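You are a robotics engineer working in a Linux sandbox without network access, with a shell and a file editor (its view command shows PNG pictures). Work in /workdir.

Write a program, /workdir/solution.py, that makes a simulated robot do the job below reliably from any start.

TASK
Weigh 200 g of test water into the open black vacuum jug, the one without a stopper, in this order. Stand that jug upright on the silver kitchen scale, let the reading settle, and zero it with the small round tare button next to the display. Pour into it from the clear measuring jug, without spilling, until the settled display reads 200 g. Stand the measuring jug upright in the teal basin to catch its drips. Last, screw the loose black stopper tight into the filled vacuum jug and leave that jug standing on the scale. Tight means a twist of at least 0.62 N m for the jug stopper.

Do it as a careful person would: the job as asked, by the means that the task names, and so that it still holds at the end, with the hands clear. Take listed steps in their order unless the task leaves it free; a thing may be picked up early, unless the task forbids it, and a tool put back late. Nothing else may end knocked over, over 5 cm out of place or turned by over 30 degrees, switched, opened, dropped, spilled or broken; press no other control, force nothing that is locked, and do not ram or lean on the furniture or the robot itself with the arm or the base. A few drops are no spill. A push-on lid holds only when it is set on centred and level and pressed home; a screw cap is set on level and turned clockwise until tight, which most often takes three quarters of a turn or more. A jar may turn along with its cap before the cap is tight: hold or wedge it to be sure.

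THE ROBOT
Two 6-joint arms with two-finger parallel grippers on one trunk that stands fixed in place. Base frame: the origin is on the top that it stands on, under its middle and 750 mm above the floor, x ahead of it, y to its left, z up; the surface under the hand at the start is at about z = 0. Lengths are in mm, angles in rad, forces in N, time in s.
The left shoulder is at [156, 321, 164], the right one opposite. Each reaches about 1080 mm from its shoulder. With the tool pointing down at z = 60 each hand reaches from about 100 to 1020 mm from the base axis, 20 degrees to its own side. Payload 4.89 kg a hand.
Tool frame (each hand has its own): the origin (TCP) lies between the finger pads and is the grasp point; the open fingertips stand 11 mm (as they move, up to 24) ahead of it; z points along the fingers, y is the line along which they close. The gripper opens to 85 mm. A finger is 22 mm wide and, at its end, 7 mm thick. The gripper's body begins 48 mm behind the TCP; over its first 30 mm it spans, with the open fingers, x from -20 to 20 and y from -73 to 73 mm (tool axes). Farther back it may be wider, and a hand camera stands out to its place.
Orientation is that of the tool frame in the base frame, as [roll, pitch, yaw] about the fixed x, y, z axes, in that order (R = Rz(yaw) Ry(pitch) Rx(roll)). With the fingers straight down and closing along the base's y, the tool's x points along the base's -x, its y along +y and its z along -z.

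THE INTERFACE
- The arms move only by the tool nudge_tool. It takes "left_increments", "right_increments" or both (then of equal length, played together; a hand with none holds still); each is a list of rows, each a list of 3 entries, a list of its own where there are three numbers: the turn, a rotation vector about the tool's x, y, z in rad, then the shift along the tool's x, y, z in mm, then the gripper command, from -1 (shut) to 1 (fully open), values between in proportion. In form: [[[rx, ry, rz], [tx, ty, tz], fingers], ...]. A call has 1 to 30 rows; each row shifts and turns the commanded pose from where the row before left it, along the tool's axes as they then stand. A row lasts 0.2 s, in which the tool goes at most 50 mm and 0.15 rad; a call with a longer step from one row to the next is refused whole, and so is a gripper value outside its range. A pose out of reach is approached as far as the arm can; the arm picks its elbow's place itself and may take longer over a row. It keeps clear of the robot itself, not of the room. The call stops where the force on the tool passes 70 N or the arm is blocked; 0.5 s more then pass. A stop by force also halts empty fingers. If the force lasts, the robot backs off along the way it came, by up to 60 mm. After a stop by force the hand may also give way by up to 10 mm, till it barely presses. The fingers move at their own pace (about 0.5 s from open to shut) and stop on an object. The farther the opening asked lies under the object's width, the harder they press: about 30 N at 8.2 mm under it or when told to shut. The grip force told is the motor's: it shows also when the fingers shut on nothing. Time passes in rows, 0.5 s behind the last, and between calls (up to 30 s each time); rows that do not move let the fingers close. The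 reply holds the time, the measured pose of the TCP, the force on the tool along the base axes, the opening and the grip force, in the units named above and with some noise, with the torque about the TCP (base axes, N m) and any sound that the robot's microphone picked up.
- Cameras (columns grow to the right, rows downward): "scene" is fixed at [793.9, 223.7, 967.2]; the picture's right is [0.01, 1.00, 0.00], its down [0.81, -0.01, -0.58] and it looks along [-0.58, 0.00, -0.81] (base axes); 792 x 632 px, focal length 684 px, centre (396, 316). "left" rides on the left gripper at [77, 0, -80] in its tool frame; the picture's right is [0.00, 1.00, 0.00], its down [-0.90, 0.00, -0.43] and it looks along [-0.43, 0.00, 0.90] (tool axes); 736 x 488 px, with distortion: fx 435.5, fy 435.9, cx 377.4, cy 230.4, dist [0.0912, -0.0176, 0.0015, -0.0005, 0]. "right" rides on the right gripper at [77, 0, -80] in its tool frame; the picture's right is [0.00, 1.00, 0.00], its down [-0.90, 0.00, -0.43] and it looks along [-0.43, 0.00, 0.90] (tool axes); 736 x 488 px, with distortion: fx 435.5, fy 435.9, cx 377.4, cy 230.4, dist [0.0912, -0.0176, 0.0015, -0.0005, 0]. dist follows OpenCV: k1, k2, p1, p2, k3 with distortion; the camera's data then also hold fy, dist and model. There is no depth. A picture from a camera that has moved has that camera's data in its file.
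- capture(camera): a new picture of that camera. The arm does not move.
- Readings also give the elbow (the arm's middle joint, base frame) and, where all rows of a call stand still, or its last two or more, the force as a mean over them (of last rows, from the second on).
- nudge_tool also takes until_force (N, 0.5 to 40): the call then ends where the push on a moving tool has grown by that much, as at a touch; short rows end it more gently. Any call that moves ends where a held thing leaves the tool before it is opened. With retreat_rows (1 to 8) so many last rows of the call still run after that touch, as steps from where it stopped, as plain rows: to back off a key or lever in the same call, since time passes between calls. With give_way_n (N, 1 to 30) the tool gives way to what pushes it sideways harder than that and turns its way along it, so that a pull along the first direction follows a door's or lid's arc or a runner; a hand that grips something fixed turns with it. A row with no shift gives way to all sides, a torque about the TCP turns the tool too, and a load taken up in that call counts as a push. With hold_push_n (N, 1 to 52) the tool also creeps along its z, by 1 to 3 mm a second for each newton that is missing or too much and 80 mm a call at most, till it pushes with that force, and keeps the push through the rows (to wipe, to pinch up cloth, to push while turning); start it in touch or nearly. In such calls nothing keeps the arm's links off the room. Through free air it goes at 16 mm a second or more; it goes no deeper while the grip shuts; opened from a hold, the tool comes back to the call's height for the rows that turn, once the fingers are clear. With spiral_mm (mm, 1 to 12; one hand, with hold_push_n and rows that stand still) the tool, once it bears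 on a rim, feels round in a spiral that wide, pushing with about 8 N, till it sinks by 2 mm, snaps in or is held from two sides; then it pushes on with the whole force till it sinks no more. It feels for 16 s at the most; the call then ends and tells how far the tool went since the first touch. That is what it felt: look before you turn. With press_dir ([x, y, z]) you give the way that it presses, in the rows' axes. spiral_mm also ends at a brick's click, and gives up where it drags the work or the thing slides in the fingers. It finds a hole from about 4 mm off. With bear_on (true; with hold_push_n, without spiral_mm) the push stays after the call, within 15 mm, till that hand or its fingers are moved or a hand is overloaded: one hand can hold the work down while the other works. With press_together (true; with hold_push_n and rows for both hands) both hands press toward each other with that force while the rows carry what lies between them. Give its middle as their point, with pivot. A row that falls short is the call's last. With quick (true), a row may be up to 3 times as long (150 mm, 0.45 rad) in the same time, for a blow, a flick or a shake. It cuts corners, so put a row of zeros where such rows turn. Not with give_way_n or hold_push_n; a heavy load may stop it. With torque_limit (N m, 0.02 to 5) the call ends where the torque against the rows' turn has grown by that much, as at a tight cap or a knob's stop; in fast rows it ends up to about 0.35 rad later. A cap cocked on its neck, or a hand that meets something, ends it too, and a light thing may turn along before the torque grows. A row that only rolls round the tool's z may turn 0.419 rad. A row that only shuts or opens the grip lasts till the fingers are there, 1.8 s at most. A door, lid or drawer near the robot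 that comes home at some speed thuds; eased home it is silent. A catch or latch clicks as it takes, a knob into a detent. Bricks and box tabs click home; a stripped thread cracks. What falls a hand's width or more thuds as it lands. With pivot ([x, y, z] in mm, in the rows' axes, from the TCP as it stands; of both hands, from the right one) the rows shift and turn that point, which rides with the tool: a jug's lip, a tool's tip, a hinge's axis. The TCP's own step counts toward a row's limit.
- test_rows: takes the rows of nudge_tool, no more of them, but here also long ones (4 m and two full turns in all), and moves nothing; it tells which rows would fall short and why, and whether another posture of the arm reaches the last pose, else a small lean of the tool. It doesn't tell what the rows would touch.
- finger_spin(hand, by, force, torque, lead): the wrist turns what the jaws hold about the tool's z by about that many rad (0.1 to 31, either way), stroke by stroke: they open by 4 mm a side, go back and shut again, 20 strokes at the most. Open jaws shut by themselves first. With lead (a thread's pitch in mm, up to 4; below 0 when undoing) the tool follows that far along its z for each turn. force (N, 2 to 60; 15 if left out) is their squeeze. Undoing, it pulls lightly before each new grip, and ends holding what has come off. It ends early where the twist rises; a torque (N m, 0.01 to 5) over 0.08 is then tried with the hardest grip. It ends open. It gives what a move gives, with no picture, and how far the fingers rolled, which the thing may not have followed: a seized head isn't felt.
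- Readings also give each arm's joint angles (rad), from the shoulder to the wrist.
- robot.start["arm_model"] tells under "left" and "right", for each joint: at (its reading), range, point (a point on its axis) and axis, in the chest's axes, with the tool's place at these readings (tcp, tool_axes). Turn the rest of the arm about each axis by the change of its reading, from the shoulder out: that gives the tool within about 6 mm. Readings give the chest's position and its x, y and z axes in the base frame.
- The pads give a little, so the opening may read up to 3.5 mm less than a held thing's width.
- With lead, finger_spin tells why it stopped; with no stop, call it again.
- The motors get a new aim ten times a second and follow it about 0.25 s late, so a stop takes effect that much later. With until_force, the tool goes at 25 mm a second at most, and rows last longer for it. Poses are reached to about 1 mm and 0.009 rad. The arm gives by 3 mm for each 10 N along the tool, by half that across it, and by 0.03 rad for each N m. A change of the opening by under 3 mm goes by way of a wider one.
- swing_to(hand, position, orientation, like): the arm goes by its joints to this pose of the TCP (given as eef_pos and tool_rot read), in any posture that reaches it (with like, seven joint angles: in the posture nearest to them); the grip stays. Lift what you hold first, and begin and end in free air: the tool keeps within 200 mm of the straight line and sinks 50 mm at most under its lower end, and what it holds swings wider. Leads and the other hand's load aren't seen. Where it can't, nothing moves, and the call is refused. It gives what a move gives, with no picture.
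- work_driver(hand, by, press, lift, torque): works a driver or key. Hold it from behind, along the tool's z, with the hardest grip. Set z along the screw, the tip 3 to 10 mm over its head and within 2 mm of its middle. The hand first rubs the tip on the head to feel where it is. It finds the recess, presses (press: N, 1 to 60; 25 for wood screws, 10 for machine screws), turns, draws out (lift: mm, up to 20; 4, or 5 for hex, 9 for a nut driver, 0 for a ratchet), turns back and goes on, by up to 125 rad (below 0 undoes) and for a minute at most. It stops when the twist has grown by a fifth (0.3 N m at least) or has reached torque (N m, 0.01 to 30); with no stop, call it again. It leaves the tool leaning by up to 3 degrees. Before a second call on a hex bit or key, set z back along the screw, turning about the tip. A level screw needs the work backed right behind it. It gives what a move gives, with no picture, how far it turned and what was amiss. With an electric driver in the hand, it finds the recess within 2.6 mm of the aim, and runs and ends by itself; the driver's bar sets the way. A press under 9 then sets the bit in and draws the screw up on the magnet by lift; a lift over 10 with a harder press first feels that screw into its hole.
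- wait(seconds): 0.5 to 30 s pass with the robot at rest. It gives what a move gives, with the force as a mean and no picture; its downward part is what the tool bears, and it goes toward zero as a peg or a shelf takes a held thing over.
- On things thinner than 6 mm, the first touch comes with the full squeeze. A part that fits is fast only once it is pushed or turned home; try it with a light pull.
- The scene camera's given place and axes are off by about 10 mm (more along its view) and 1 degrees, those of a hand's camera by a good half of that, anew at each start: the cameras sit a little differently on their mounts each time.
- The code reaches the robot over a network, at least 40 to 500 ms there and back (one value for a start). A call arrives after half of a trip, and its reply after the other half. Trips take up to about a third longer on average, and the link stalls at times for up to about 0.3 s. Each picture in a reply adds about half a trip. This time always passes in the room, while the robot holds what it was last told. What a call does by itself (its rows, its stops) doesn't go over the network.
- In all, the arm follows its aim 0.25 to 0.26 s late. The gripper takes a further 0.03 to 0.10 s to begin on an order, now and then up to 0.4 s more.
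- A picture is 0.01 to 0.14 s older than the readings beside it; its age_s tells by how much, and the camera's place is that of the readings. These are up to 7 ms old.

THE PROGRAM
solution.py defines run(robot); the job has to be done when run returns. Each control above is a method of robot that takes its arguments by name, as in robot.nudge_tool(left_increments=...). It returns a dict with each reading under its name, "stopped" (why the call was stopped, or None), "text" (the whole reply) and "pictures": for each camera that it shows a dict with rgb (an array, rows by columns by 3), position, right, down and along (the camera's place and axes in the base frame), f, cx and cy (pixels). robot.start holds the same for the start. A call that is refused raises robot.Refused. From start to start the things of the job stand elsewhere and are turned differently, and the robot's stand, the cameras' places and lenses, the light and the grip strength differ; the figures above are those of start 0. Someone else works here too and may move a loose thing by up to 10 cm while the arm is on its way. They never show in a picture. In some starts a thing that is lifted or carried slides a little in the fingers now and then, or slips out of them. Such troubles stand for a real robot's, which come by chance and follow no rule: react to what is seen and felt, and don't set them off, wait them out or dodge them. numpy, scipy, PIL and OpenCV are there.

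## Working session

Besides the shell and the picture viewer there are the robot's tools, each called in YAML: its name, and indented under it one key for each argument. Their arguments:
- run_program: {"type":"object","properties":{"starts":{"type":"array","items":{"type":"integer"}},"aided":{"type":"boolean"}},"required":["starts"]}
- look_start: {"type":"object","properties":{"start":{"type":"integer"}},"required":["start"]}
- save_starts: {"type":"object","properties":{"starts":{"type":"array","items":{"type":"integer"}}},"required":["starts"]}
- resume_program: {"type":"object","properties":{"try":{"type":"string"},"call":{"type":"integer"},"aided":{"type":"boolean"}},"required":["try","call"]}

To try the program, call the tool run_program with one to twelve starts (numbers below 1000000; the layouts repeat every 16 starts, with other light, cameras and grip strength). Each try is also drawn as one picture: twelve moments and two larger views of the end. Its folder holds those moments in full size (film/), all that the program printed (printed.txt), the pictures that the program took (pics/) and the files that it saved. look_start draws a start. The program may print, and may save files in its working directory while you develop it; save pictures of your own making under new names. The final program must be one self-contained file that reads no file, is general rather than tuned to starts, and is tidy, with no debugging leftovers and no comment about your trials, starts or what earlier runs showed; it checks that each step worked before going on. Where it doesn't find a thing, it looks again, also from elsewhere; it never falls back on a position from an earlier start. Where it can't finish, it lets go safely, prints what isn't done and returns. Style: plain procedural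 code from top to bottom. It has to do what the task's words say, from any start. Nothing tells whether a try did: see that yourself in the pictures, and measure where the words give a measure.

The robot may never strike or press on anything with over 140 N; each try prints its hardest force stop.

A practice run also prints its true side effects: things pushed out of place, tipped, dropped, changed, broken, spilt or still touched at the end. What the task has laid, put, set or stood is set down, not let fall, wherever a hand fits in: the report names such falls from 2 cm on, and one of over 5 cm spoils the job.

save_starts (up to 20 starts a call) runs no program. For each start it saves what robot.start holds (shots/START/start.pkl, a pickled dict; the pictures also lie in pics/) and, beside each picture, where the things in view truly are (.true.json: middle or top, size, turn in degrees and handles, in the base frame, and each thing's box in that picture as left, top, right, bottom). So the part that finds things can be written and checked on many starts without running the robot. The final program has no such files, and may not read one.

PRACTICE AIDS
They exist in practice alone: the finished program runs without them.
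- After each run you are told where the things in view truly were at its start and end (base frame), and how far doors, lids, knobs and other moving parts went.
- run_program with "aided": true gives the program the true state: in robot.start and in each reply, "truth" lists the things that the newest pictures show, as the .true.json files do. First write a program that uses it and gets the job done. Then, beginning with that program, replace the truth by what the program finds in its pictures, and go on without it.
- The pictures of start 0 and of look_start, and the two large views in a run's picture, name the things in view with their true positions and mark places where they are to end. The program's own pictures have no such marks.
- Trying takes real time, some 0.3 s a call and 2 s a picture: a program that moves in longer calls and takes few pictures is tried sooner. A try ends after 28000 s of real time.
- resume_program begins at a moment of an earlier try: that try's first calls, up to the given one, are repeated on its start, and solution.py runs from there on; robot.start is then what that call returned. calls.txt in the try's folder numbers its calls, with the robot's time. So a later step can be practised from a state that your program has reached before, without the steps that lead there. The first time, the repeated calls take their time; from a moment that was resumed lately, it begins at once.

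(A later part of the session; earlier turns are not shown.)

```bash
    c = np.array(t['centre'], float); a = radians(t.get('yaw', 0)); z = t.get('foot_top_z', [0])[0]
    if name == 'jug': return np.r_[(c+19*heading(a))[:2], z, wrap(a+pi)]
    if name == 'measure': return np.r_[(c-15*heading(a))[:2], z, a]
    if name == 'scale': return np.r_[c[:2], 0, radians(TRUE.get('kitchen scale pan', TRUE.get('kitchen scale', {'yaw': -90}))['yaw']+90)]
    return np.r_[c[:2], z if name == 'stopper' else 0, 0]
def say(*a): print('%d %.0fs' % (bot.robot.n, bot.reply['time']), *a)
def who(k=2):
    f = sys._getframe(k); L = []
    while f and len(L) < 3 and f.f_code.co_name not in ('run', '<module>'):
        if not f.f_code.co_name.startswith(('w_', '<')): L.append(f.f_code.co_name)
        f = f.f_back
    return '<'.join(L)
class Spy:
    def __init__(s, robot): s.r = robot; s.start = robot.start; s.Refused = robot.Refused; s.note(robot.start); s.n = 0
    def note(s, r):
        for t in r.get('truth', []): TRUE[t['name']] = t
        s.last = r.get('truth', [])
        return r
    def __getattr__(s, k):
        def w_call(**kw):
            s.n += 1
            r = s.note(getattr(s.r, k)(**kw))
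            if r.get('stopped') and 'as much as was asked' not in r['stopped']: say('   STOP', who(), r['stopped'][:300])
            h = [l for l in r.get('text', '').split('\n') if l.startswith('heard')]
            if h: say('   ', h, who())
            return r
        return w_call
def wrapped(name):
    def deco(f):
        old = globals()[name]
        def w_f(*a, **k): return f(old, *a, **k)
        f.__code__ = f.__code__.replace(co_name='w_'+name); globals()[name] = w_f
    return deco
@wrapped('look')
def _(old, hand, *a):
    shot = old(hand, *a)
    d = dict(vars(shot)); d.update(v2=True, truth=dict(TRUE), seen=[t['name'] for t in bot.robot.last], places={n: true_place(n) for n in WORDS}, believed=dict(bot.places),
        mount=bot.mount[hand], correction=bot.correction[hand], rgb=cv2.imencode('.png', shot.rgb)[1], load=shot.load and dict(vars(shot.load)), tilt=getattr(bot, 'tilt', 0))
    w = who().split('<'); f = sys._getframe(2); nm = f.f_locals.get('name', '')
    pickle.dump(d, open('s%03d_%s_%s.pkl' % (bot.robot.n, hand[0], '_'.join([w[0], nm] if nm else w[:2])), 'wb'))
    return shot
@wrapped('calibrate')
def _(old, hand, shots):
    old(hand, shots); say('calib', hand, len(shots), bot.correction[hand][0], 500*turn_vector(bot.correction[hand][1]))
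@wrapped('best_place')
def _(old, name, shots, reach=None):
    p, q = old(name, shots, reach); t = true_place(name); e = ''
    if t is not None:
        e = p-t; e[3] = np.degrees(wrap(e[3])) if name in ('jug', 'measure', 'scale') else 0; e = 'err %s' % np.round(e, 1)
    say('place', name, who(), len(shots), reach, np.round(np.r_[p[:3], np.degrees(p[3])], 1), 'q %.2f' % q, e, 'LOW' if q < GOOD_FIT[name] else '')
    return p, q
@wrapped('check_load')
def _(old, hand, *a):
    c = old(hand, *a); l = bot.load[hand]; P = compose(measured(hand), l.pose); t = TRUE.get(WORDS[l.name] if l.name == 'measure' else 'jug stopper'); e = ''
    if t: e = 'err %s tilt %.1f true %s' % (np.round(carried(P, (15, 0, 72.5) if l.name == 'measure' else (0, 0, 16.5))-t['centre'], 1), np.degrees(np.arccos(min(1, P[1][2, 2]))), t['tilt'])
    say('load', l.name, who(), 'change %.1f' % c, 'w', width(hand), e)
    return c
@wrapped('grams_shown')
def _(old):
    g = old(); say('grams', g, 'tilt %.2f' % getattr(bot, 'tilt', 0), 'real %.2f' % (np.degrees(np.arccos(min(1, compose(measured('right'), bot.load['right'].pose)[1][2, 2]))) if bot.load['right'] else 0), bot.reply.get('right_mean force'))
    return g
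@wrapped('set_fingers')
def _(old, hand, o):
    w = old(hand, o)
    if o == SHUT: say('shut', hand, who(), w, reading(hand, 'force'))
    return w
@wrapped('weight')
def _(old, hand):
    w = old(hand); say('weight', hand, w); return w
@wrapped('feel')
def _(old, hand, pose, *a):
    r = old(hand, pose, *a)
    if r: say('touch', hand, who(), measured(hand)[0], 'short by', measured(hand)[0]-pose[0], reading(hand, 'force'))
    return r
@wrapped('trim')
def _(old, hand, pose, *a):
    n, e0 = bot.robot.n, measured(hand)[0]-bot.aim[hand][0]; old(hand, pose, *a)
    if TRIMLOG: say('trim', who(), bot.robot.n-n, e0, measured(hand)[0]-pose[0])
@wrapped('follow')
def _(old, hand, poses, **k):
    r = old(hand, poses, **k)
    if 'torque_limit' in k: say('turn q7 %.2f' % joint_angles(hand)[6], measured(hand)[0]-on_mouth(0, 0)[0]-STOPPER_GRIP*UP, reading(hand, 'force'), reading(hand, 'torque'), 'R', reading('right', 'force'), reading('right', 'torque'), 'lim %.2f' % k['torque_limit'])
    return r
@wrapped('roomiest')
def _(old, options, rate, enough=15.0, least=-4.0):
    seen = []
    def w_r(o):
        seen.append(rate(o)); return seen[-1]
    try: return old(options, w_r, enough, least)
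    finally:
        if max(seen) < enough or len(seen) > 14: say('   room', who(), len(seen), '%.0f' % max(seen))
TRIMLOG = True
@wrapped('run')
def _(old, robot):
    try: old(Spy(robot))
    except Exception: traceback.print_exc(file=sys.stdout)
    say('end')
E
cat > dev/fake.py <<'E'
# offline kinematic stand-in: perfect motion and perception, no physics; checks planning on all layouts
import sys, pickle, json, os, time, io, numpy as np
from scipy.spatial.transform import Rotation as Rot
def load(s):
    os.makedirs(f'/tmp/fake_start{s}',exist_ok=True); os.chdir(f'/tmp/fake_start{s}')
    G={}; out=sys.stdout
    src=''.join(open('/workdir/'+f).read() for f in('src/a_motion.py','src/b_vision.py','src/c_job.py','dev/hook_log.py'))
    exec(compile(src,'sol','exec'),G); G['TRIMLOG']=False
    return G,out
class Fake:
    Refused=RuntimeError
    def __init__(s,G,k):
        s.G=G; d=pickle.load(open(f'/workdir/shots/{k}/start.pkl','rb')); s.start=d; s.r=dict(d); s.r['pictures']={}; s.r['stopped']=None
        T={}
        for c in ['scene','left','right']:
            for t in json.load(open(f'/workdir/shots/{k}/pics/000_{c}.true.json'))['things']: T[t['name']]=t
        b=np.array(T['kitchen scale tare button']['centre'])+[67,52,0]
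        T['jug stopper']=dict(name='jug stopper',centre=b+[10,-160,0],foot_top_z=[0,33])
        T['jug base']=dict(name='jug base',centre=b+[0,-300,0])
        s.T=T; d['truth']=list(T.values()); s.pose={h:(np.array(d[h+'_eef_pos']),Rot.from_euler('xyz',d[h+'_tool_rot']).as_matrix()) for h in('left','right')}
        s.turned=0; s.g=0
    def rep(s,t=0,stop=None):
        s.r['time']+=t+.25
        for h,(p,R) in s.pose.items():
            s.r[h+'_eef_pos']=p.tolist(); s.r[h+'_tool_rot']=Rot.from_matrix(R).as_euler('xyz').tolist(); s.r[h+'_mean force']=[0,0,-5]
        s.r['truth']=[]; return dict(s.r,stopped=stop)
    def nudge_tool(s,**kw):
        G=s.G; bot=G['bot']; n=0; st=[]; f=sys._getframe(1)
        while f: st.append(f.f_code.co_name); f=f.f_back
        for h in s.pose:
            for rv,t,g in kw.get(h+'_increments',[]):
                assert np.linalg.norm(t)<=50 and np.linalg.norm(rv)<=0.15,(rv,t); n+=1
                p,R=s.pose[h]; p=p+R@t; R=R@Rot.from_rotvec(rv).as_matrix(); w=42.5*(g+1)
                if w==0: w=s.r[h+'_width'] if 'set_fingers' not in st else 0 if 'zero_scale' in st else 21.6 if h=='right' else 78 if 'stand_jug_on_scale' in st else 71
                s.r[h+'_width']=w; L=bot.load[h]
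                if 'until_force' in kw and L:
                    floor={'jug':18,'measure':4,'stopper':207}[L.name] if 'clear_hands' not in st else 0
                    if G['compose']((p,R),L.pose)[0][2]<floor-.5: return s.rep(n*.2+.5,'as much as was asked')
                if 'torque_limit' in kw:
                    s.turned+=rv[2]; p=p-[0,0,rv[2]*.64]
                    if s.turned>6.5: return s.rep(n*.2+.5,'torque grew as much as was asked')
                s.pose[h]=(p,R)
                q=G['posture'](h,(p,R),s.r[h+'_joint angles'],False)
                if q is None or G['posture'](h,(p,R),q) is None: print('UNREACH',h,p,q,st[3:7])
                if q is not None: s.r[h+'_joint angles']=q.tolist()
        return s.rep(n*.2+.5)
    def swing_to(s,hand,position,orientation,like):
        s.pose[hand]=(np.array(position),Rot.from_euler('xyz',orientation).as_matrix()); s.r[hand+'_joint angles']=like; return s.rep(2)
    def wait(s,seconds): return s.rep(seconds)
def stub(G,F,moves={}):
    bot=G['bot']
    def locate(name,shots,reach=None):
        if name not in bot.places: bot.places[name]=G['true_place'](name)+moves.get(name,0)
        if reach==G['FAR'] and len(shots)<2 and 'find' in G['who'](1): print('ONE VIEW',name)
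        return True
    def grams():
        if not bot.tare_pressed: return 464
        F.g=max(F.g,int((getattr(bot,'tilt',0)-55)*19)); return F.g
    from types import SimpleNamespace as NS
    G.update(locate=locate,look=lambda h,s=.7:(s and G['wait'](s),NS(hand=h))[1],calibrate=lambda h,s:None,check_load=lambda h,s=0:0,grams_shown=grams)
if __name__=='__main__':
    for k in map(int,sys.argv[1:]):
        G,out=load(k); t=time.time(); F=Fake(G,k); stub(G,F)
        G['run'](F); sys.stdout=out
        import re
        L=[re.sub(r'^\d+ \d+s +','',l.strip()) if ' end' not in l else l.strip() for l in open('log.txt') if not re.search(r's (shut|touch|weight|turn)',l)]
        print('==',k,'%.0fs'%(time.time()-t),' | '.join(L).replace('room ','').replace('travel<try_travel','tt'))
E
(timeout 550 python3 dev/fake.py 0 1 2 3 4 5 6 7 > /tmp/f1.txt 2>&1 & timeout 550 python3 dev/fake.py 8 9 10 11 12 13 14 15 > /tmp/f2.txt 2>&1; wait); cut -c1-900 /tmp/f1.txt /tmp/f2.txt
```

```text
== 0 4s take_stopper<screw_in_stopper 9 14 | The job is done. | 203 409s end
== 1 5s tt<find 12 3 | tt<find 12 -9 | ONE VIEW jug | tt<find 10 4 | take_stopper<screw_in_stopper 9 10 | The job is done. | 201 401s end
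== 2 5s travel<take_measure<pour 14 10 | take_stopper<screw_in_stopper 9 12 | The job is done. | 203 413s end
== 3 11s zero_scale 60 7 | tt<find 10 6 | tt<find 10 6 | tt<find 10 6 | tt<overview 8 8 | tt<overview 10 8 | tt<overview 10 8 | tt<overview 10 7 | tt<find 10 6 | tt<find 10 6 | tt<find 10 6 | Trying to pour 200 g of water: the vacuum jug is not to be seen. | travel<clear_hands 8 4 | tt<find 10 6 | tt<find 10 6 | tt<find 10 6 | tt<overview 8 8 | tt<overview 10 8 | tt<overview 10 8 | tt<overview 10 7 | tt<find 10 6 | tt<find 10 6 | tt<find 10 6 | Trying to pour 200 g of water: the vacuum jug is not to be seen. | travel<clear_hands 8 4 | tt<find 10 6 | tt<find 10 6 | tt<find 10 6 | tt<overview 8 8 | tt<overview 10 8 | tt<overview 10 8 | tt<overview 10 7 | tt<find 10 6 | tt<find 10 6 | tt<find 10 6 | Trying to pour 200 g of water: the vacuum jug is not to be seen. | travel<clear_hands 8 4 | tt<find 10 6 | tt<find 10 6 | tt<find 10 6 | tt<overview 8 8 | tt<overview 10 8 | tt<overview 10 8 | t
== 4 3s tt<find 10 -1 | take_stopper<screw_in_stopper 9 10 | The job is done. | 203 414s end
== 5 3s tt<find 12 8 | tt<find 12 -7 | ONE VIEW jug | take_stopper<screw_in_stopper 9 11 | The job is done. | 206 432s end
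== 6 4s plan_jug_move<stand_jug_on_scale 25 13 | zero_scale 60 15 | take_stopper<screw_in_stopper 9 10 | The job is done. | 207 430s end
== 7 5s plan_jug_move<stand_jug_on_scale 61 18 | travel<take_measure<pour 14 12 | take_stopper<screw_in_stopper 9 12 | The job is done. | 203 411s end
== 8 7s zero_scale 60 10 | travel<zero_scale 14 12 | travel<face_display<zero_scale 14 14 | travel<take_measure<pour 14 -2 | travel<pour 14 3 | take_stopper<screw_in_stopper 9 13 | The job is done. | 208 424s end
== 9 5s take_stopper<screw_in_stopper 9 12 | The job is done. | 204 415s end
== 10 4s take_stopper<screw_in_stopper 9 11 | The job is done. | 202 403s end
== 11 12s zero_scale 60 8 | tt<find 10 7 | tt<find 10 7 | tt<find 10 7 | tt<overview 8 9 | travel<take_measure<pour 14 -5 | Trying to pour 200 g of water: there is no for the hand. | travel<clear_hands 12 5 | tt<find 10 7 | tt<find 10 7 | tt<find 10 7 | tt<overview 8 9 | travel<take_measure<pour 14 -5 | Trying to pour 200 g of water: there is no for the hand. | travel<clear_hands 12 5 | tt<find 10 7 | tt<find 10 7 | tt<find 10 7 | tt<overview 8 9 | travel<take_measure<pour 14 -5 | Trying to pour 200 g of water: there is no for the hand. | travel<clear_hands 12 5 | tt<find 10 7 | tt<find 10 7 | tt<find 10 7 | tt<overview 8 9 | travel<take_measure<pour 14 -5 | Trying to pour 200 g of water: there is no for the hand. | travel<clear_hands 12 5 | Not done: pour 200 g of water; stand the measuring jug in the basin; screw the stopper tight. | 190 435s end
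== 12 4s tt<find 10 9 | tt<find 12 14 | tt<find 14 15 | take_stopper<screw_in_stopper 9 10 | The job is done. | 204 422s end
== 13 7s tt<find 12 13 | zero_scale 60 14 | travel<take_measure<pour 14 -6 | Trying to pour 200 g of water: there is no for the hand. | travel<clear_hands 12 13 | travel<take_measure<pour 14 -6 | Trying to pour 200 g of water: there is no for the hand. | travel<clear_hands 12 13 | travel<take_measure<pour 14 -6 | Trying to pour 200 g of water: there is no for the hand. | travel<clear_hands 12 13 | travel<take_measure<pour 14 -6 | Trying to pour 200 g of water: there is no for the hand. | travel<clear_hands 12 13 | Not done: pour 200 g of water; stand the measuring jug in the basin; screw the stopper tight. | 152 343s end
== 14 6s zero_scale 60 14 | travel<take_measure<pour 14 -5 | Trying to pour 200 g of water: there is no for the hand. | travel<take_measure<pour 14 -5 | Trying to pour 200 g of water: there is no for the hand. | travel<take_measure<pour 14 -5 | Trying to pour 200 g of water: there is no for the hand. | travel<take_measure<pour 14 -5 | Trying to pour 200 g of water: there is no for the hand. | Not done: pour 200 g of water; stand the measuring jug in the basin; screw the stopper tight. | 150 324s end
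== 15 13s plan_jug_move<stand_jug_on_scale 289 23 | travel<rest<pour 14 5 | travel<face_display<pour 14 8 | tt<find 14 6 | take_stopper<screw_in_stopper 9 11 | travel<rest<screw_in_stopper 12 5 | The job is done. | 206 434s end
```

```bash
cd /workdir && wc -l src/* dev/*.py && cat src/a_motion.py
```

```text
   508 src/a_motion.py
   401 src/b_vision.py
   507 src/c_job.py
    22 dev/data.py
    27 dev/exp1.py
    28 dev/exp2.py
    30 dev/exp3.py
    18 dev/exp4.py
    28 dev/exp5.py
    67 dev/fake.py
   110 dev/hook_log.py
    70 dev/hook_truth.py
    84 dev/lib.py
    17 dev/ocr_data.py
    24 dev/ocr_make.py
    29 dev/plan_hold.py
    24 dev/plan_tare.py
    24 dev/rect.py
    14 dev/sheet.py
     4 dev/t_cal.py
     8 dev/t_find.py
    16 dev/t_local.py
    17 dev/t_ocr.py
    26 dev/t_rings.py
    31 dev/vis.py
  2134 total
"""Weigh 200 g of water into the open vacuum jug and screw its stopper in.

Lengths are in mm and angles in rad. The place of a thing is [x, y, z, heading]: the
middle of its foot, and the way that its handle points (the scale: away from its display).
A pose is a pair of a position and a rotation matrix.
"""
from functools import cache
from itertools import combinations, product
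from types import SimpleNamespace

import cv2
import numpy as np
from numpy import cos, pi, radians, sin
from scipy.optimize import least_squares, minimize
from scipy.signal import fftconvolve
from scipy.spatial import cKDTree
from scipy.spatial.transform import Rotation

TARGET_GRAMS = 200
FINAL_TORQUE = 0.85  # N m: with a margin over the 0.62 that counts as tight
SCREW_PUSH = 8.0  # N
DRY_TILT = 47.0  # degrees: the measuring jug does not run yet
GRAMS_A_DEGREE = 21.0

UP = np.array([0.0, 0.0, 1.0])
BENCH = (60, 700), (-560, 720)
NEARBY, FAR = 15.0, 130.0
SLIDE_NOTICED = 2.0
TRIES = 4
OPEN, HANDLE_OPENING, SHUT = 85.0, 55.0, 0.0
CARRYING = {"speed": 22.0, "spin_speed": 0.08}
NOTHING = np.zeros((0, 4))
JOINTS = [0, 1, 3, 4, 5, 6]
USUAL_POSTURE = np.array([0.0, -0.4, 0.0, 1.6, 1.2, pi / 2, 0.0])
REST = {"left": np.array([260.0, 300.0, 500.0]), "right": np.array([330.0, -330.0, 450.0])}

# Views of the bench: the point looked at, and the heading and pitch in degrees.
OVERVIEWS = {
    "left": [((265, 290), 0, 80), ((490, 260), 0, 70), ((280, 350), 90, 70), ((280, 90), -90, 70)],
    "right": [((265, -150), 0, 80), ((490, -180), 0, 70), ((330, -130), 90, 70), ((330, -250), -90, 70)],
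}

WORDS = {"jug": "vacuum jug", "measure": "measuring jug", "basin": "basin", "stopper": "stopper",
         "stack": "stack of jug bases", "scale": "scale"}

# Round things as (radius, height) outlines and rings that show clearly; handles as middle lines and half sizes.
OUTLINE = {
    "jug": [(61, 0), (66, 20), (67.5, 50), (62, 100), (53, 150), (46, 170), (37, 189), (39, 195), (30, 200)],
    "measure": [(48.5, 0), (60, 145)],
    "basin": [(78, 0), (110, 56)],
    "stopper": [(27, 0), (35.5, 15), (35.5, 24), (20, 30), (1, 33)],
    "stack": [(60, 0), (60, 108), (1, 108)],
}
RINGS = {
    "jug": [(38, 198.5), (30, 199.5)],
    "measure": [(59.5, 146), (48.5, 0.5), (41.5, 15)],
    "basin": [(110.5, 53)],
    "stopper": [(34.5, 24)],
    "stack": [(56.5, 108), (39, 79), (52, 82), (31.5, 84)],
    "scale": [(8.5, 20.5)],
}
HANDLE = {
    "jug": [(40, 193), (55, 193), (70, 186), (85, 170), (97, 148), (101, 122), (97, 95), (88, 73), (70, 52)],
    "measure": [(61, 134), (80, 134), (90, 130), (95, 120), (95, 30)],
}
# How well a picture must fit to count, and the height and distance at which a thing is looked at.
GOOD_FIT = {"jug": 0.27, "measure": 0.29, "basin": 0.45, "stopper": 0.38, "stack": 0.42, "scale": 0.45}
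SIGHT = {"jug": (190, 270), "measure": (80, 350), "basin": (30, 420), "stopper": (20, 350), "scale": (20, 380)}
HANDLE_HALVES = {"jug": np.array([4.5, 10.5, 4.5]), "measure": np.array([6.0, 10.5, 6.5])}
JUG_TOP, JUG_SPOUT = 200.0, 60.0
BASIN_FLOOR = 4.0
STOPPER_GRIP = 32.0
MEASURE_LIP = np.array([-71.0, 0.0, 145.0])

# The scale's own frame has its origin under the tare button.
BUTTON = np.array([0.0, 0.0, 21.0])
PAN = np.array([85.0, 52.0, 18.0])
PLATE, PLATE_HALVES = np.array([67.0, 52.0, 18.0]), (89.2, 79.2)
DISPLAY, DISPLAY_HALVES = np.array([0.0, 52.0, 18.5]), (11.8, 29.8)

# The display's type: the ten digits and the "g", each ten columns wide.
TYPE = [
    "   ....      ...      .....     ..++.        ...   .++...+.    ....   ..+++..+.   ..++..    .....             ",
    " .+####+    .###.    .#####+   .#####+.     .###.  +######+   +####+  +########. .######.  .#####+            ",
    " +##++##.  +####.   .###++##. .###++##+     +###.  ###.....  .##++##. .+++++###. ###..+#+  ###.+##.           ",
    " ##.  +#+ .++.##.   .##.  +#+ .##.  +#+    .####   ##.       ##+  ...       +#+ .##.  .## .##.  +#+   .... .. ",
    ".##.  .##  . .##.    .    +#+       +#+   .#++##   ##.      .##.           .#+  .##.  .#+ .##   .##  .###++##.",
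    ".##   .##     ##.        .##.      .##.   +#..##   ######+  .##.+++.      .##.   .##..##. .##   .##  ##+  +##.",
    ".##   .##.    ##.       .+#+     .###.   .#+ .##   ####+##+ .#######.     +#+     #####+  .##+  +##..##.   ##.",
    ".##   .##.    ##.      .##+      .+##+. .#+  .##   .+.  .##..##+  +##    .##.    +##..+#.  +###+###..##    +#.",
    ".##   .##     ##.     .##+          +#+ +#+  .##.        ##..##.  .##.   +##    .##.  .##.  .++..## .##    +#.",
    " ##.  .#+     ##.    .##+      .    .##.#########+       ##..##.   ##.   ##+    .##    ##.      .#+ .##    +#.",
    " +#.  +#+     ##.    ##+      .##.  .## .+++++##+. ++.  .##. +#.  .##   .##.    .##.  .##. ..   +#.  ##.  .##.",
    " .##++##   ..+##+.. .###++++.  ###++##+      .##   ###++##+  .##++##+   .##      ##+..##+  +##++#+   +##+++##.",
    "  .####.   +######+ .#######+  .+####+        #+   .+####+    .####+    .#+      .+####+    +###+     ++++.+#.",
    "    ..                            ..                  ..         .                  ..        .            +#.",
    "                                                                                                     .+.   ## ",
]

# The hand as balls (x, y, z, radius) in the tool frame: palm, side box, camera and body.
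HAND_BALLS = np.array([(0, 0, -70, 24), (-34, 0, -92, 21), (-34, 0, -108, 21), (82, 0, -98, 21), (55, 0, -113, 14),
                       (0, 0, -130, 40), (0, 0, -165, 40), (0, 0, -200, 40)], float)

bot = SimpleNamespace()


class Setback(Exception):
    """Something did not go as planned."""


# ---------------------------------------------------------------- geometry

def heading(angle):
    return np.array([cos(angle), sin(angle), 0.0])


def turn(vector):
    return cv2.Rodrigues(np.asarray(vector, float))[0]


def turn_vector(matrix):
    return cv2.Rodrigues(matrix)[0].ravel()


def wrap(angle):
    return (angle + pi) % (2 * pi) - pi


def frame(place):
    return place[:3], turn(UP * place[3])


def place_of(pose):
    return np.r_[pose[0], np.arctan2(pose[1][1, 0], pose[1][0, 0])]


def compose(outer, inner):
    return outer[0] + outer[1] @ inner[0], outer[1] @ inner[1]


def inverse(pose):
    return -pose[0] @ pose[1], pose[1].T


def carried(pose, points):
    """Points given in a pose's own frame, in the frame around it."""
    return np.asarray(points, float) @ pose[1].T + pose[0]


def seen_from(pose, points):
    return (points - pose[0]) @ pose[1]


def on_thing(place, points):
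    return carried(frame(place), points)


def tool_axes(camera_side, lean=0.0, lean_to=0.0):
    """Fingers down, the camera towards one heading and the wrist leaning towards another."""
    return turn(heading(lean_to + pi / 2) * lean) @ turn(UP * camera_side) @ np.diag([1.0, -1.0, -1.0])


def backed_off(pose, distance):
    return pose[0] - distance * pose[1][:, 2], pose[1]


def raised(pose, height):
    return pose[0] + height * UP, pose[1]


def along_line(corners, step):
    """Evenly spaced points on a line through the corners."""
    corners = np.asarray(corners, float)
    length = np.r_[0, np.cumsum(np.linalg.norm(np.diff(corners, axis=0), axis=1))]
    marks = np.linspace(0, length[-1], int(length[-1] / step) + 2)
    return np.stack([np.interp(marks, length, column) for column in corners.T], axis=1)


def ring(radius, height, step):
    angles = np.linspace(-pi, pi, int(2 * pi * radius / step) + 3, endpoint=False)
    return np.stack([radius * cos(angles), radius * sin(angles), np.full(len(angles), height)], axis=1)


def block(low, high, step=12):
    grid = np.meshgrid(*[np.linspace(a, b, int((b - a) / step) + 2) for a, b in zip(low, high)])
    return np.stack(grid, axis=-1).reshape(-1, 3)


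@cache
def surface(name, step=12):
    """Points on a thing, in its own frame."""
    if name == "scale":
        return block(PLATE - (*PLATE_HALVES, 0), PLATE + (*PLATE_HALVES, 0))
    parts = [ring(radius, height, step) for radius, height in along_line(OUTLINE[name], step)]
    if name in HANDLE:
        line = along_line(HANDLE[name], step)
        parts += [np.stack([line[:, 0] + 5, np.full(len(line), side), line[:, 1] + 3], axis=1) for side in (-10, 10)]
        parts.append([(-JUG_SPOUT, 0, JUG_TOP)] if name == "jug" else [MEASURE_LIP])
    return np.vstack(parts)


def sweep(start, end, laps=0, speed=40.0, spin_speed=0.13):
    """Poses, one a row, that ease from start to end; laps adds whole turns about the vertical."""
    change = end[1] @ start[1].T
    quaternion = Rotation.from_matrix(change).as_quat()
    spin = wrap(2 * np.arctan2(quaternion[2], quaternion[3]))
    tilt = turn_vector(turn(-spin * UP) @ change)
    spin -= laps * np.copysign(2 * pi, spin)
    effort = max(np.linalg.norm(end[0] - start[0]) / speed, np.hypot(spin, np.linalg.norm(tilt)) / spin_speed)
    shares = (1 - cos(np.linspace(0, pi, int(1.6 * effort) + 2)[1:])) / 2
    return [(start[0] + s * (end[0] - start[0]), turn(spin * s * UP) @ turn(tilt * s) @ start[1]) for s in shares]


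def route(stations, laps=0, **pace):
    """Sweeps through the stations; the laps go to the leg that turns most."""
    legs = list(zip(stations, stations[1:]))
    main = np.argmax([np.linalg.norm(a[1] - b[1]) for a, b in legs])
    return [pose for k, (a, b) in enumerate(legs) for pose in sweep(a, b, laps * (k == main), **pace)]


# ---------------------------------------------------------------- reach and clearance

def skeleton(hand, angles):
    """Points on the joints' axes, these axes and the tool's pose, for given joint angles."""
    model = bot.arms[hand]
    rotation, shift = bot.chest
    points, axes = [], []
    for joint in JOINTS:
        points.append(rotation @ model["point"][joint] + shift)
        axes.append(rotation @ model["axis"][joint])
        step = turn(axes[-1] * (angles[joint] - model["at"][joint]))
        rotation, shift = step @ rotation, step @ (shift - points[-1]) + points[-1]
    return np.array(points), np.array(axes), (rotation @ model["tcp"] + shift, rotation @ model["tool_axes"].T)


def posture(hand, pose, angles, limits=True):
    """The joint angles near the given ones that reach the pose, or None."""
    angles = np.array(angles, float)
    for _ in range(30):
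        points, axes, (position, rotation) = skeleton(hand, angles)
        error = np.r_[(pose[0] - position) / 300, turn_vector(pose[1] @ rotation.T)]
        if np.abs(error).max() < 0.004:
            low, high = bot.arms[hand]["range"][JOINTS].T
            free = np.all((angles[JOINTS] > low + 0.1) & (angles[JOINTS] < high - 0.1))
            return angles if not limits or (free and angles[3] > 0.3 and sin(angles[5]) > 0.25) else None
        jacobian = np.c_[np.cross(axes, position - points) / 300, axes].T
        step = np.linalg.solve(jacobian.T @ jacobian + 1e-4 * np.eye(6), jacobian.T @ error)
        angles[JOINTS] += step / max(1.0, np.abs(step).max() / 0.4)
    return None


def arm_balls(hand, angles):
    """The arm's links as balls (x, y, z, radius); the last eight are the wrist."""
    base, shoulder, elbow, forearm_end, wrist, flange = skeleton(hand, angles)[0]
    out = shoulder - base
    links = [(base + 0.4 * out, base + 1.05 * out, 62, 3), (shoulder, elbow + out, 56, 8), (elbow + out, elbow, 60, 3),
             (elbow, forearm_end, 46, 8), (forearm_end - 0.15 * out, wrist, 42, 5), (wrist, flange + 0.1 * (flange - wrist), 42, 3)]
    return np.vstack([np.c_[np.linspace(a, b, count), np.full(count, radius)] for a, b, radius, count in links])


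def fingertip(opening):
    """How far the fingertips stand ahead of the TCP."""
    return np.interp(opening, [0, 30, 55, 71, 85], [23, 23, 20, 16.5, 11])


def hand_balls(hand, pose, load=None):
    """A hand at a pose, with the points of its load, as balls in the base frame."""
    half, tip, load = width(hand) / 2, fingertip(width(hand)), load or bot.load[hand]
    finger = np.array([(0, half + 2, tip - 10, 12), (0, half + 4, tip - 30, 13), (0, 0.7 * half + 16, tip - 52, 17),
                       (0, 0.28 * half + 41, -64, 21)])
    points = carried(load.pose, surface(load.name, 20)) if load else np.zeros((0, 3))
    balls = np.vstack([HAND_BALLS, finger, finger * (1, -1, 1, 1), np.c_[points, np.zeros(len(points))]])
    return np.c_[carried(pose, balls[:, :3]), balls[:, 3]]


def gap(balls, others):
    apart = np.linalg.norm(balls[:, None, :3] - others[None, :, :3], axis=2)
    return (apart - balls[:, 3:] - others[:, 3]).min(initial=np.inf)


def obstacles(ignore=()):
    """The robot's mast and feet and the things found so far, as a tree of points."""
    parts = [block((-80, -25, 95), (72, 25, 112))]
    parts += [ring(45 if z < 95 else 15, z, 12) for z in range(0, 900, 15)]
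    for model in bot.arms.values():
        foot = (bot.chest[0] @ model["point"][0] + bot.chest[1]) * (1, 1, 0)
        parts += [ring(75, z, 15) + foot for z in range(0, 60, 15)]
    ignore = [*ignore, *(load.name for load in bot.load.values() if load)]
    parts += [on_thing(place, surface(name)) for name, place in bot.places.items() if name not in ignore]
    return cKDTree(np.vstack(parts))


def clearance(hand, poses, room, load=None, angles=None, other=None):
    """The least gap that hand, arm and load leave along the poses; far below zero if out of reach."""
    angles = joint_angles(hand) if angles is None else angles
    if other is None:
        idle = "right" if hand == "left" else "left"
        other = np.vstack([arm_balls(idle, joint_angles(idle)), hand_balls(idle, bot.aim[idle])])
    least = np.inf
    for pose in poses:
        angles = posture(hand, pose, angles)
        if angles is None:
            return -1000.0
        arm = arm_balls(hand, angles)
        balls = np.vstack([arm, hand_balls(hand, pose, load)])
        wrist = arm[-8:]
        # Tall equipment stands along the far left of the bench: the wrist keeps out of that corner.
        corner = np.linalg.norm(np.maximum((wrist[:, :3] - (370, 415, 410)) * (-1, -1, 1), 0), axis=1) - wrist[:, 3]
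        least = min(least, (room.query(balls[:, :3], distance_upper_bound=150)[0] - balls[:, 3]).min(),
                    gap(balls, other) - 15, corner.min())
    return least


def usual_posture(hand, pose):
    """The joint angles at a pose, the last one within half a turn of zero."""
    side = np.arctan2(pose[1][1, 0], pose[1][0, 0])
    angles = USUAL_POSTURE
    for between in sweep((REST[hand], tool_axes(pi)), (pose[0], turn(UP * (pi - side)) @ pose[1]), speed=200, spin_speed=0.5):
        angles = posture(hand, between, angles, limits=False)
        if angles is None:
            return None
    angles[6] += (side - pi) * (1 if hand == "left" else -1)
    angles = posture(hand, pose, angles, limits=False)
    return None if angles is None else np.r_[angles[:6], wrap(angles[6])]


def room_at(hand, poses, room, load=None, other=None):
    """The clearance along poses that the hand has yet to travel to."""
    angles = usual_posture(hand, poses[0])
    return -1000.0 if angles is None else clearance(hand, poses, room, load, angles, other)


def taken_up(hand, poses, load=None):
    """The balls that hand and arm will take up at some poses."""
    postures = [usual_posture(hand, pose) for pose in poses]
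    return np.vstack([hand_balls(hand, pose, load) for pose in poses]
                     + [arm_balls(hand, angles) for angles in postures if angles is not None])


def roomiest(options, rate, enough=15.0, least=-4.0):
    """The first option that leaves enough room, or else the one that leaves most."""
    best, most = None, least
    for option in options:
        room = rate(option)
        if room >= enough:
            return option
        if room > most + 0.5:
            best, most = option, room
    if best is None:
        raise Setback("there is no room for the hand")
    return best


# ---------------------------------------------------------------- moving

def reading(hand, name):
    return np.array(bot.reply[f"{hand}_{name}"], float)


def width(hand):
    return float(reading(hand, "width"))


def joint_angles(hand):
    return reading(hand, "joint angles")


def measured(hand):
    return reading(hand, "eef_pos"), Rotation.from_euler("xyz", reading(hand, "tool_rot")).as_matrix()


def wait(seconds):
    bot.reply = bot.robot.wait(seconds=seconds)


def weight(hand):
    """What the hand bears, in N."""
    wait(1.5)
    return -reading(hand, "mean force")[2]


def follow(hand, poses, **options):
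    """Play the poses, one a row. Tells why the arm stopped early, or None."""
    for first in range(0, len(poses), 30):
        start = last = bot.aim[hand]
        rows = []
        for pose in poses[first:first + 30]:
            rows.append([turn_vector(last[1].T @ pose[1]).tolist(), (last[1].T @ (pose[0] - last[0])).tolist(),
                         2 * bot.opening[hand] / OPEN - 1])
            last = pose
        bot.reply = bot.robot.nudge_tool(**{f"{hand}_increments": rows}, **options)
        bot.aim[hand] = last
        if bot.reply["stopped"] or "hold_push_n" in options:
            straight = np.allclose(start[1], last[1], atol=1e-4) and "hold_push_n" not in options
            bot.aim[hand] = (measured(hand)[0], last[1]) if straight else measured(hand)
        if bot.reply["stopped"]:
            return bot.reply["stopped"]
    return None


def go(hand, poses):
    """Play poses that lie in free air."""
    why = follow(hand, poses)
    if why:
        raise Setback(f"the {hand} arm was stopped on its way ({why})")


def move(hand, pose, **pace):
    go(hand, sweep(bot.aim[hand], pose, **pace))


def feel(hand, pose, force, step=4.0):
    """Go straight towards the pose until the push has grown by force. Tells whether it touched."""
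    start = bot.aim[hand][0]
    count = int(np.linalg.norm(pose[0] - start) / step) + 1
    return bool(follow(hand, [(p, pose[1]) for p in np.linspace(start, pose[0], count + 1)[1:]], until_force=force))


def trim(hand, pose, tolerance=0.8):
    """Correct the small error with which a pose has been reached."""
    for _ in range(3):
        wait(0.5)
        position, rotation = bot.aim[hand] = measured(hand)
        if np.linalg.norm(position - pose[0]) < tolerance and np.linalg.norm(turn_vector(rotation.T @ pose[1])) < 0.008:
            break
        move(hand, pose)
    bot.aim[hand] = pose


def set_fingers(hand, opening):
    """Open or shut the fingers, and tell the width at which they stand."""
    bot.opening[hand] = opening
    follow(hand, [bot.aim[hand]] * 2)
    return width(hand)


def travel(hand, pose, least=-4.0, **pace):
    """Go to a pose by a way that keeps clear of everything known: straight, or up, across and down."""
    start, room = bot.aim[hand], obstacles()
    ways = [[start, pose]]
    for height in (280, 360, 440, 520):
        if height > min(start[0][2], pose[0][2]):
            ways.append([start] + [raised(end, max(0, height - end[0][2])) for end in (start, pose)] + [pose])
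    middle = (start[0] + pose[0]) / 2
    ways += [[start, (np.array([x, middle[1], max(middle[2], 430)]), start[1]), pose] for x in (260, 380)]
    options = (route(way, laps, **pace) for way in ways for laps in (0, 1))
    go(hand, roomiest(options, lambda poses: clearance(hand, poses[::2] + poses[-1:], room), least=least))


def try_travel(hand, pose):
    """Travel to a pose if there is a clear way. Tells whether the hand got there."""
    try:
        travel(hand, pose, least=8.0)
    except Setback:
        if bot.reply["stopped"]:
            raise
        return False
    return True


def rest(hand):
    travel(hand, (REST[hand], tool_axes(pi)))


def get_ready(hand):
    """Bring the arm from its start, high over the bench, to its resting pose in the usual posture."""
    goal = (REST[hand], tool_axes(pi))
    start = bot.aim[hand]
    high = raised(start, max(0, goal[0][2] + 20 - start[0][2]))
    poses = route([start, high, (np.array([goal[0][0], high[0][1], high[0][2]]), high[1]), goal])
    usual, angles = posture(hand, goal, USUAL_POSTURE), joint_angles(hand)
    for pose in poses:
        angles = None if angles is None else posture(hand, pose, angles)
    if angles is not None and np.abs(angles - usual).max() < 0.1:
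        go(hand, poses)
        return
    angles = joint_angles(hand)
    for between in np.linspace(angles, usual, int(np.abs(usual - angles).max() / 0.5) + 2)[1:]:
        position, rotation = skeleton(hand, between)[2]
        bot.reply = bot.robot.swing_to(hand=hand, position=position.tolist(), like=between.tolist(),
                                       orientation=Rotation.from_matrix(rotation).as_euler("xyz").tolist())
        if bot.reply["stopped"]:
            raise Setback(f"the {hand} arm could not swing into its working posture")
    bot.aim[hand] = measured(hand)
    trim(hand, goal)


def given_pose(picture):
    """The camera's place and axes as the robot tells them."""
    axes = np.stack([picture[key] for key in ("right", "down", "along")], axis=1)
    return np.array(picture["position"], float), Rotation.from_matrix(axes).as_matrix()


def connect(robot):
    start = bot.reply = robot.start
    bot.robot = robot
    bot.arms = {hand: {key: np.array(value, float) for key, value in model.items()}
                for hand, model in start["arm_model"].items()}
    bot.chest = np.array(start["chest axes"], float).T, np.array(start["chest position"], float)
    bot.aim = {hand: measured(hand) for hand in REST}
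    bot.opening = {hand: OPEN for hand in REST}
    bot.places = {}
    bot.tare_pressed = False
    bot.load = {hand: None for hand in REST}
    bot.mount = {hand: compose(inverse(bot.aim[hand]), given_pose(start["pictures"][hand])) for hand in REST}
    bot.correction = {hand: (np.zeros(3), np.eye(3)) for hand in REST}
```

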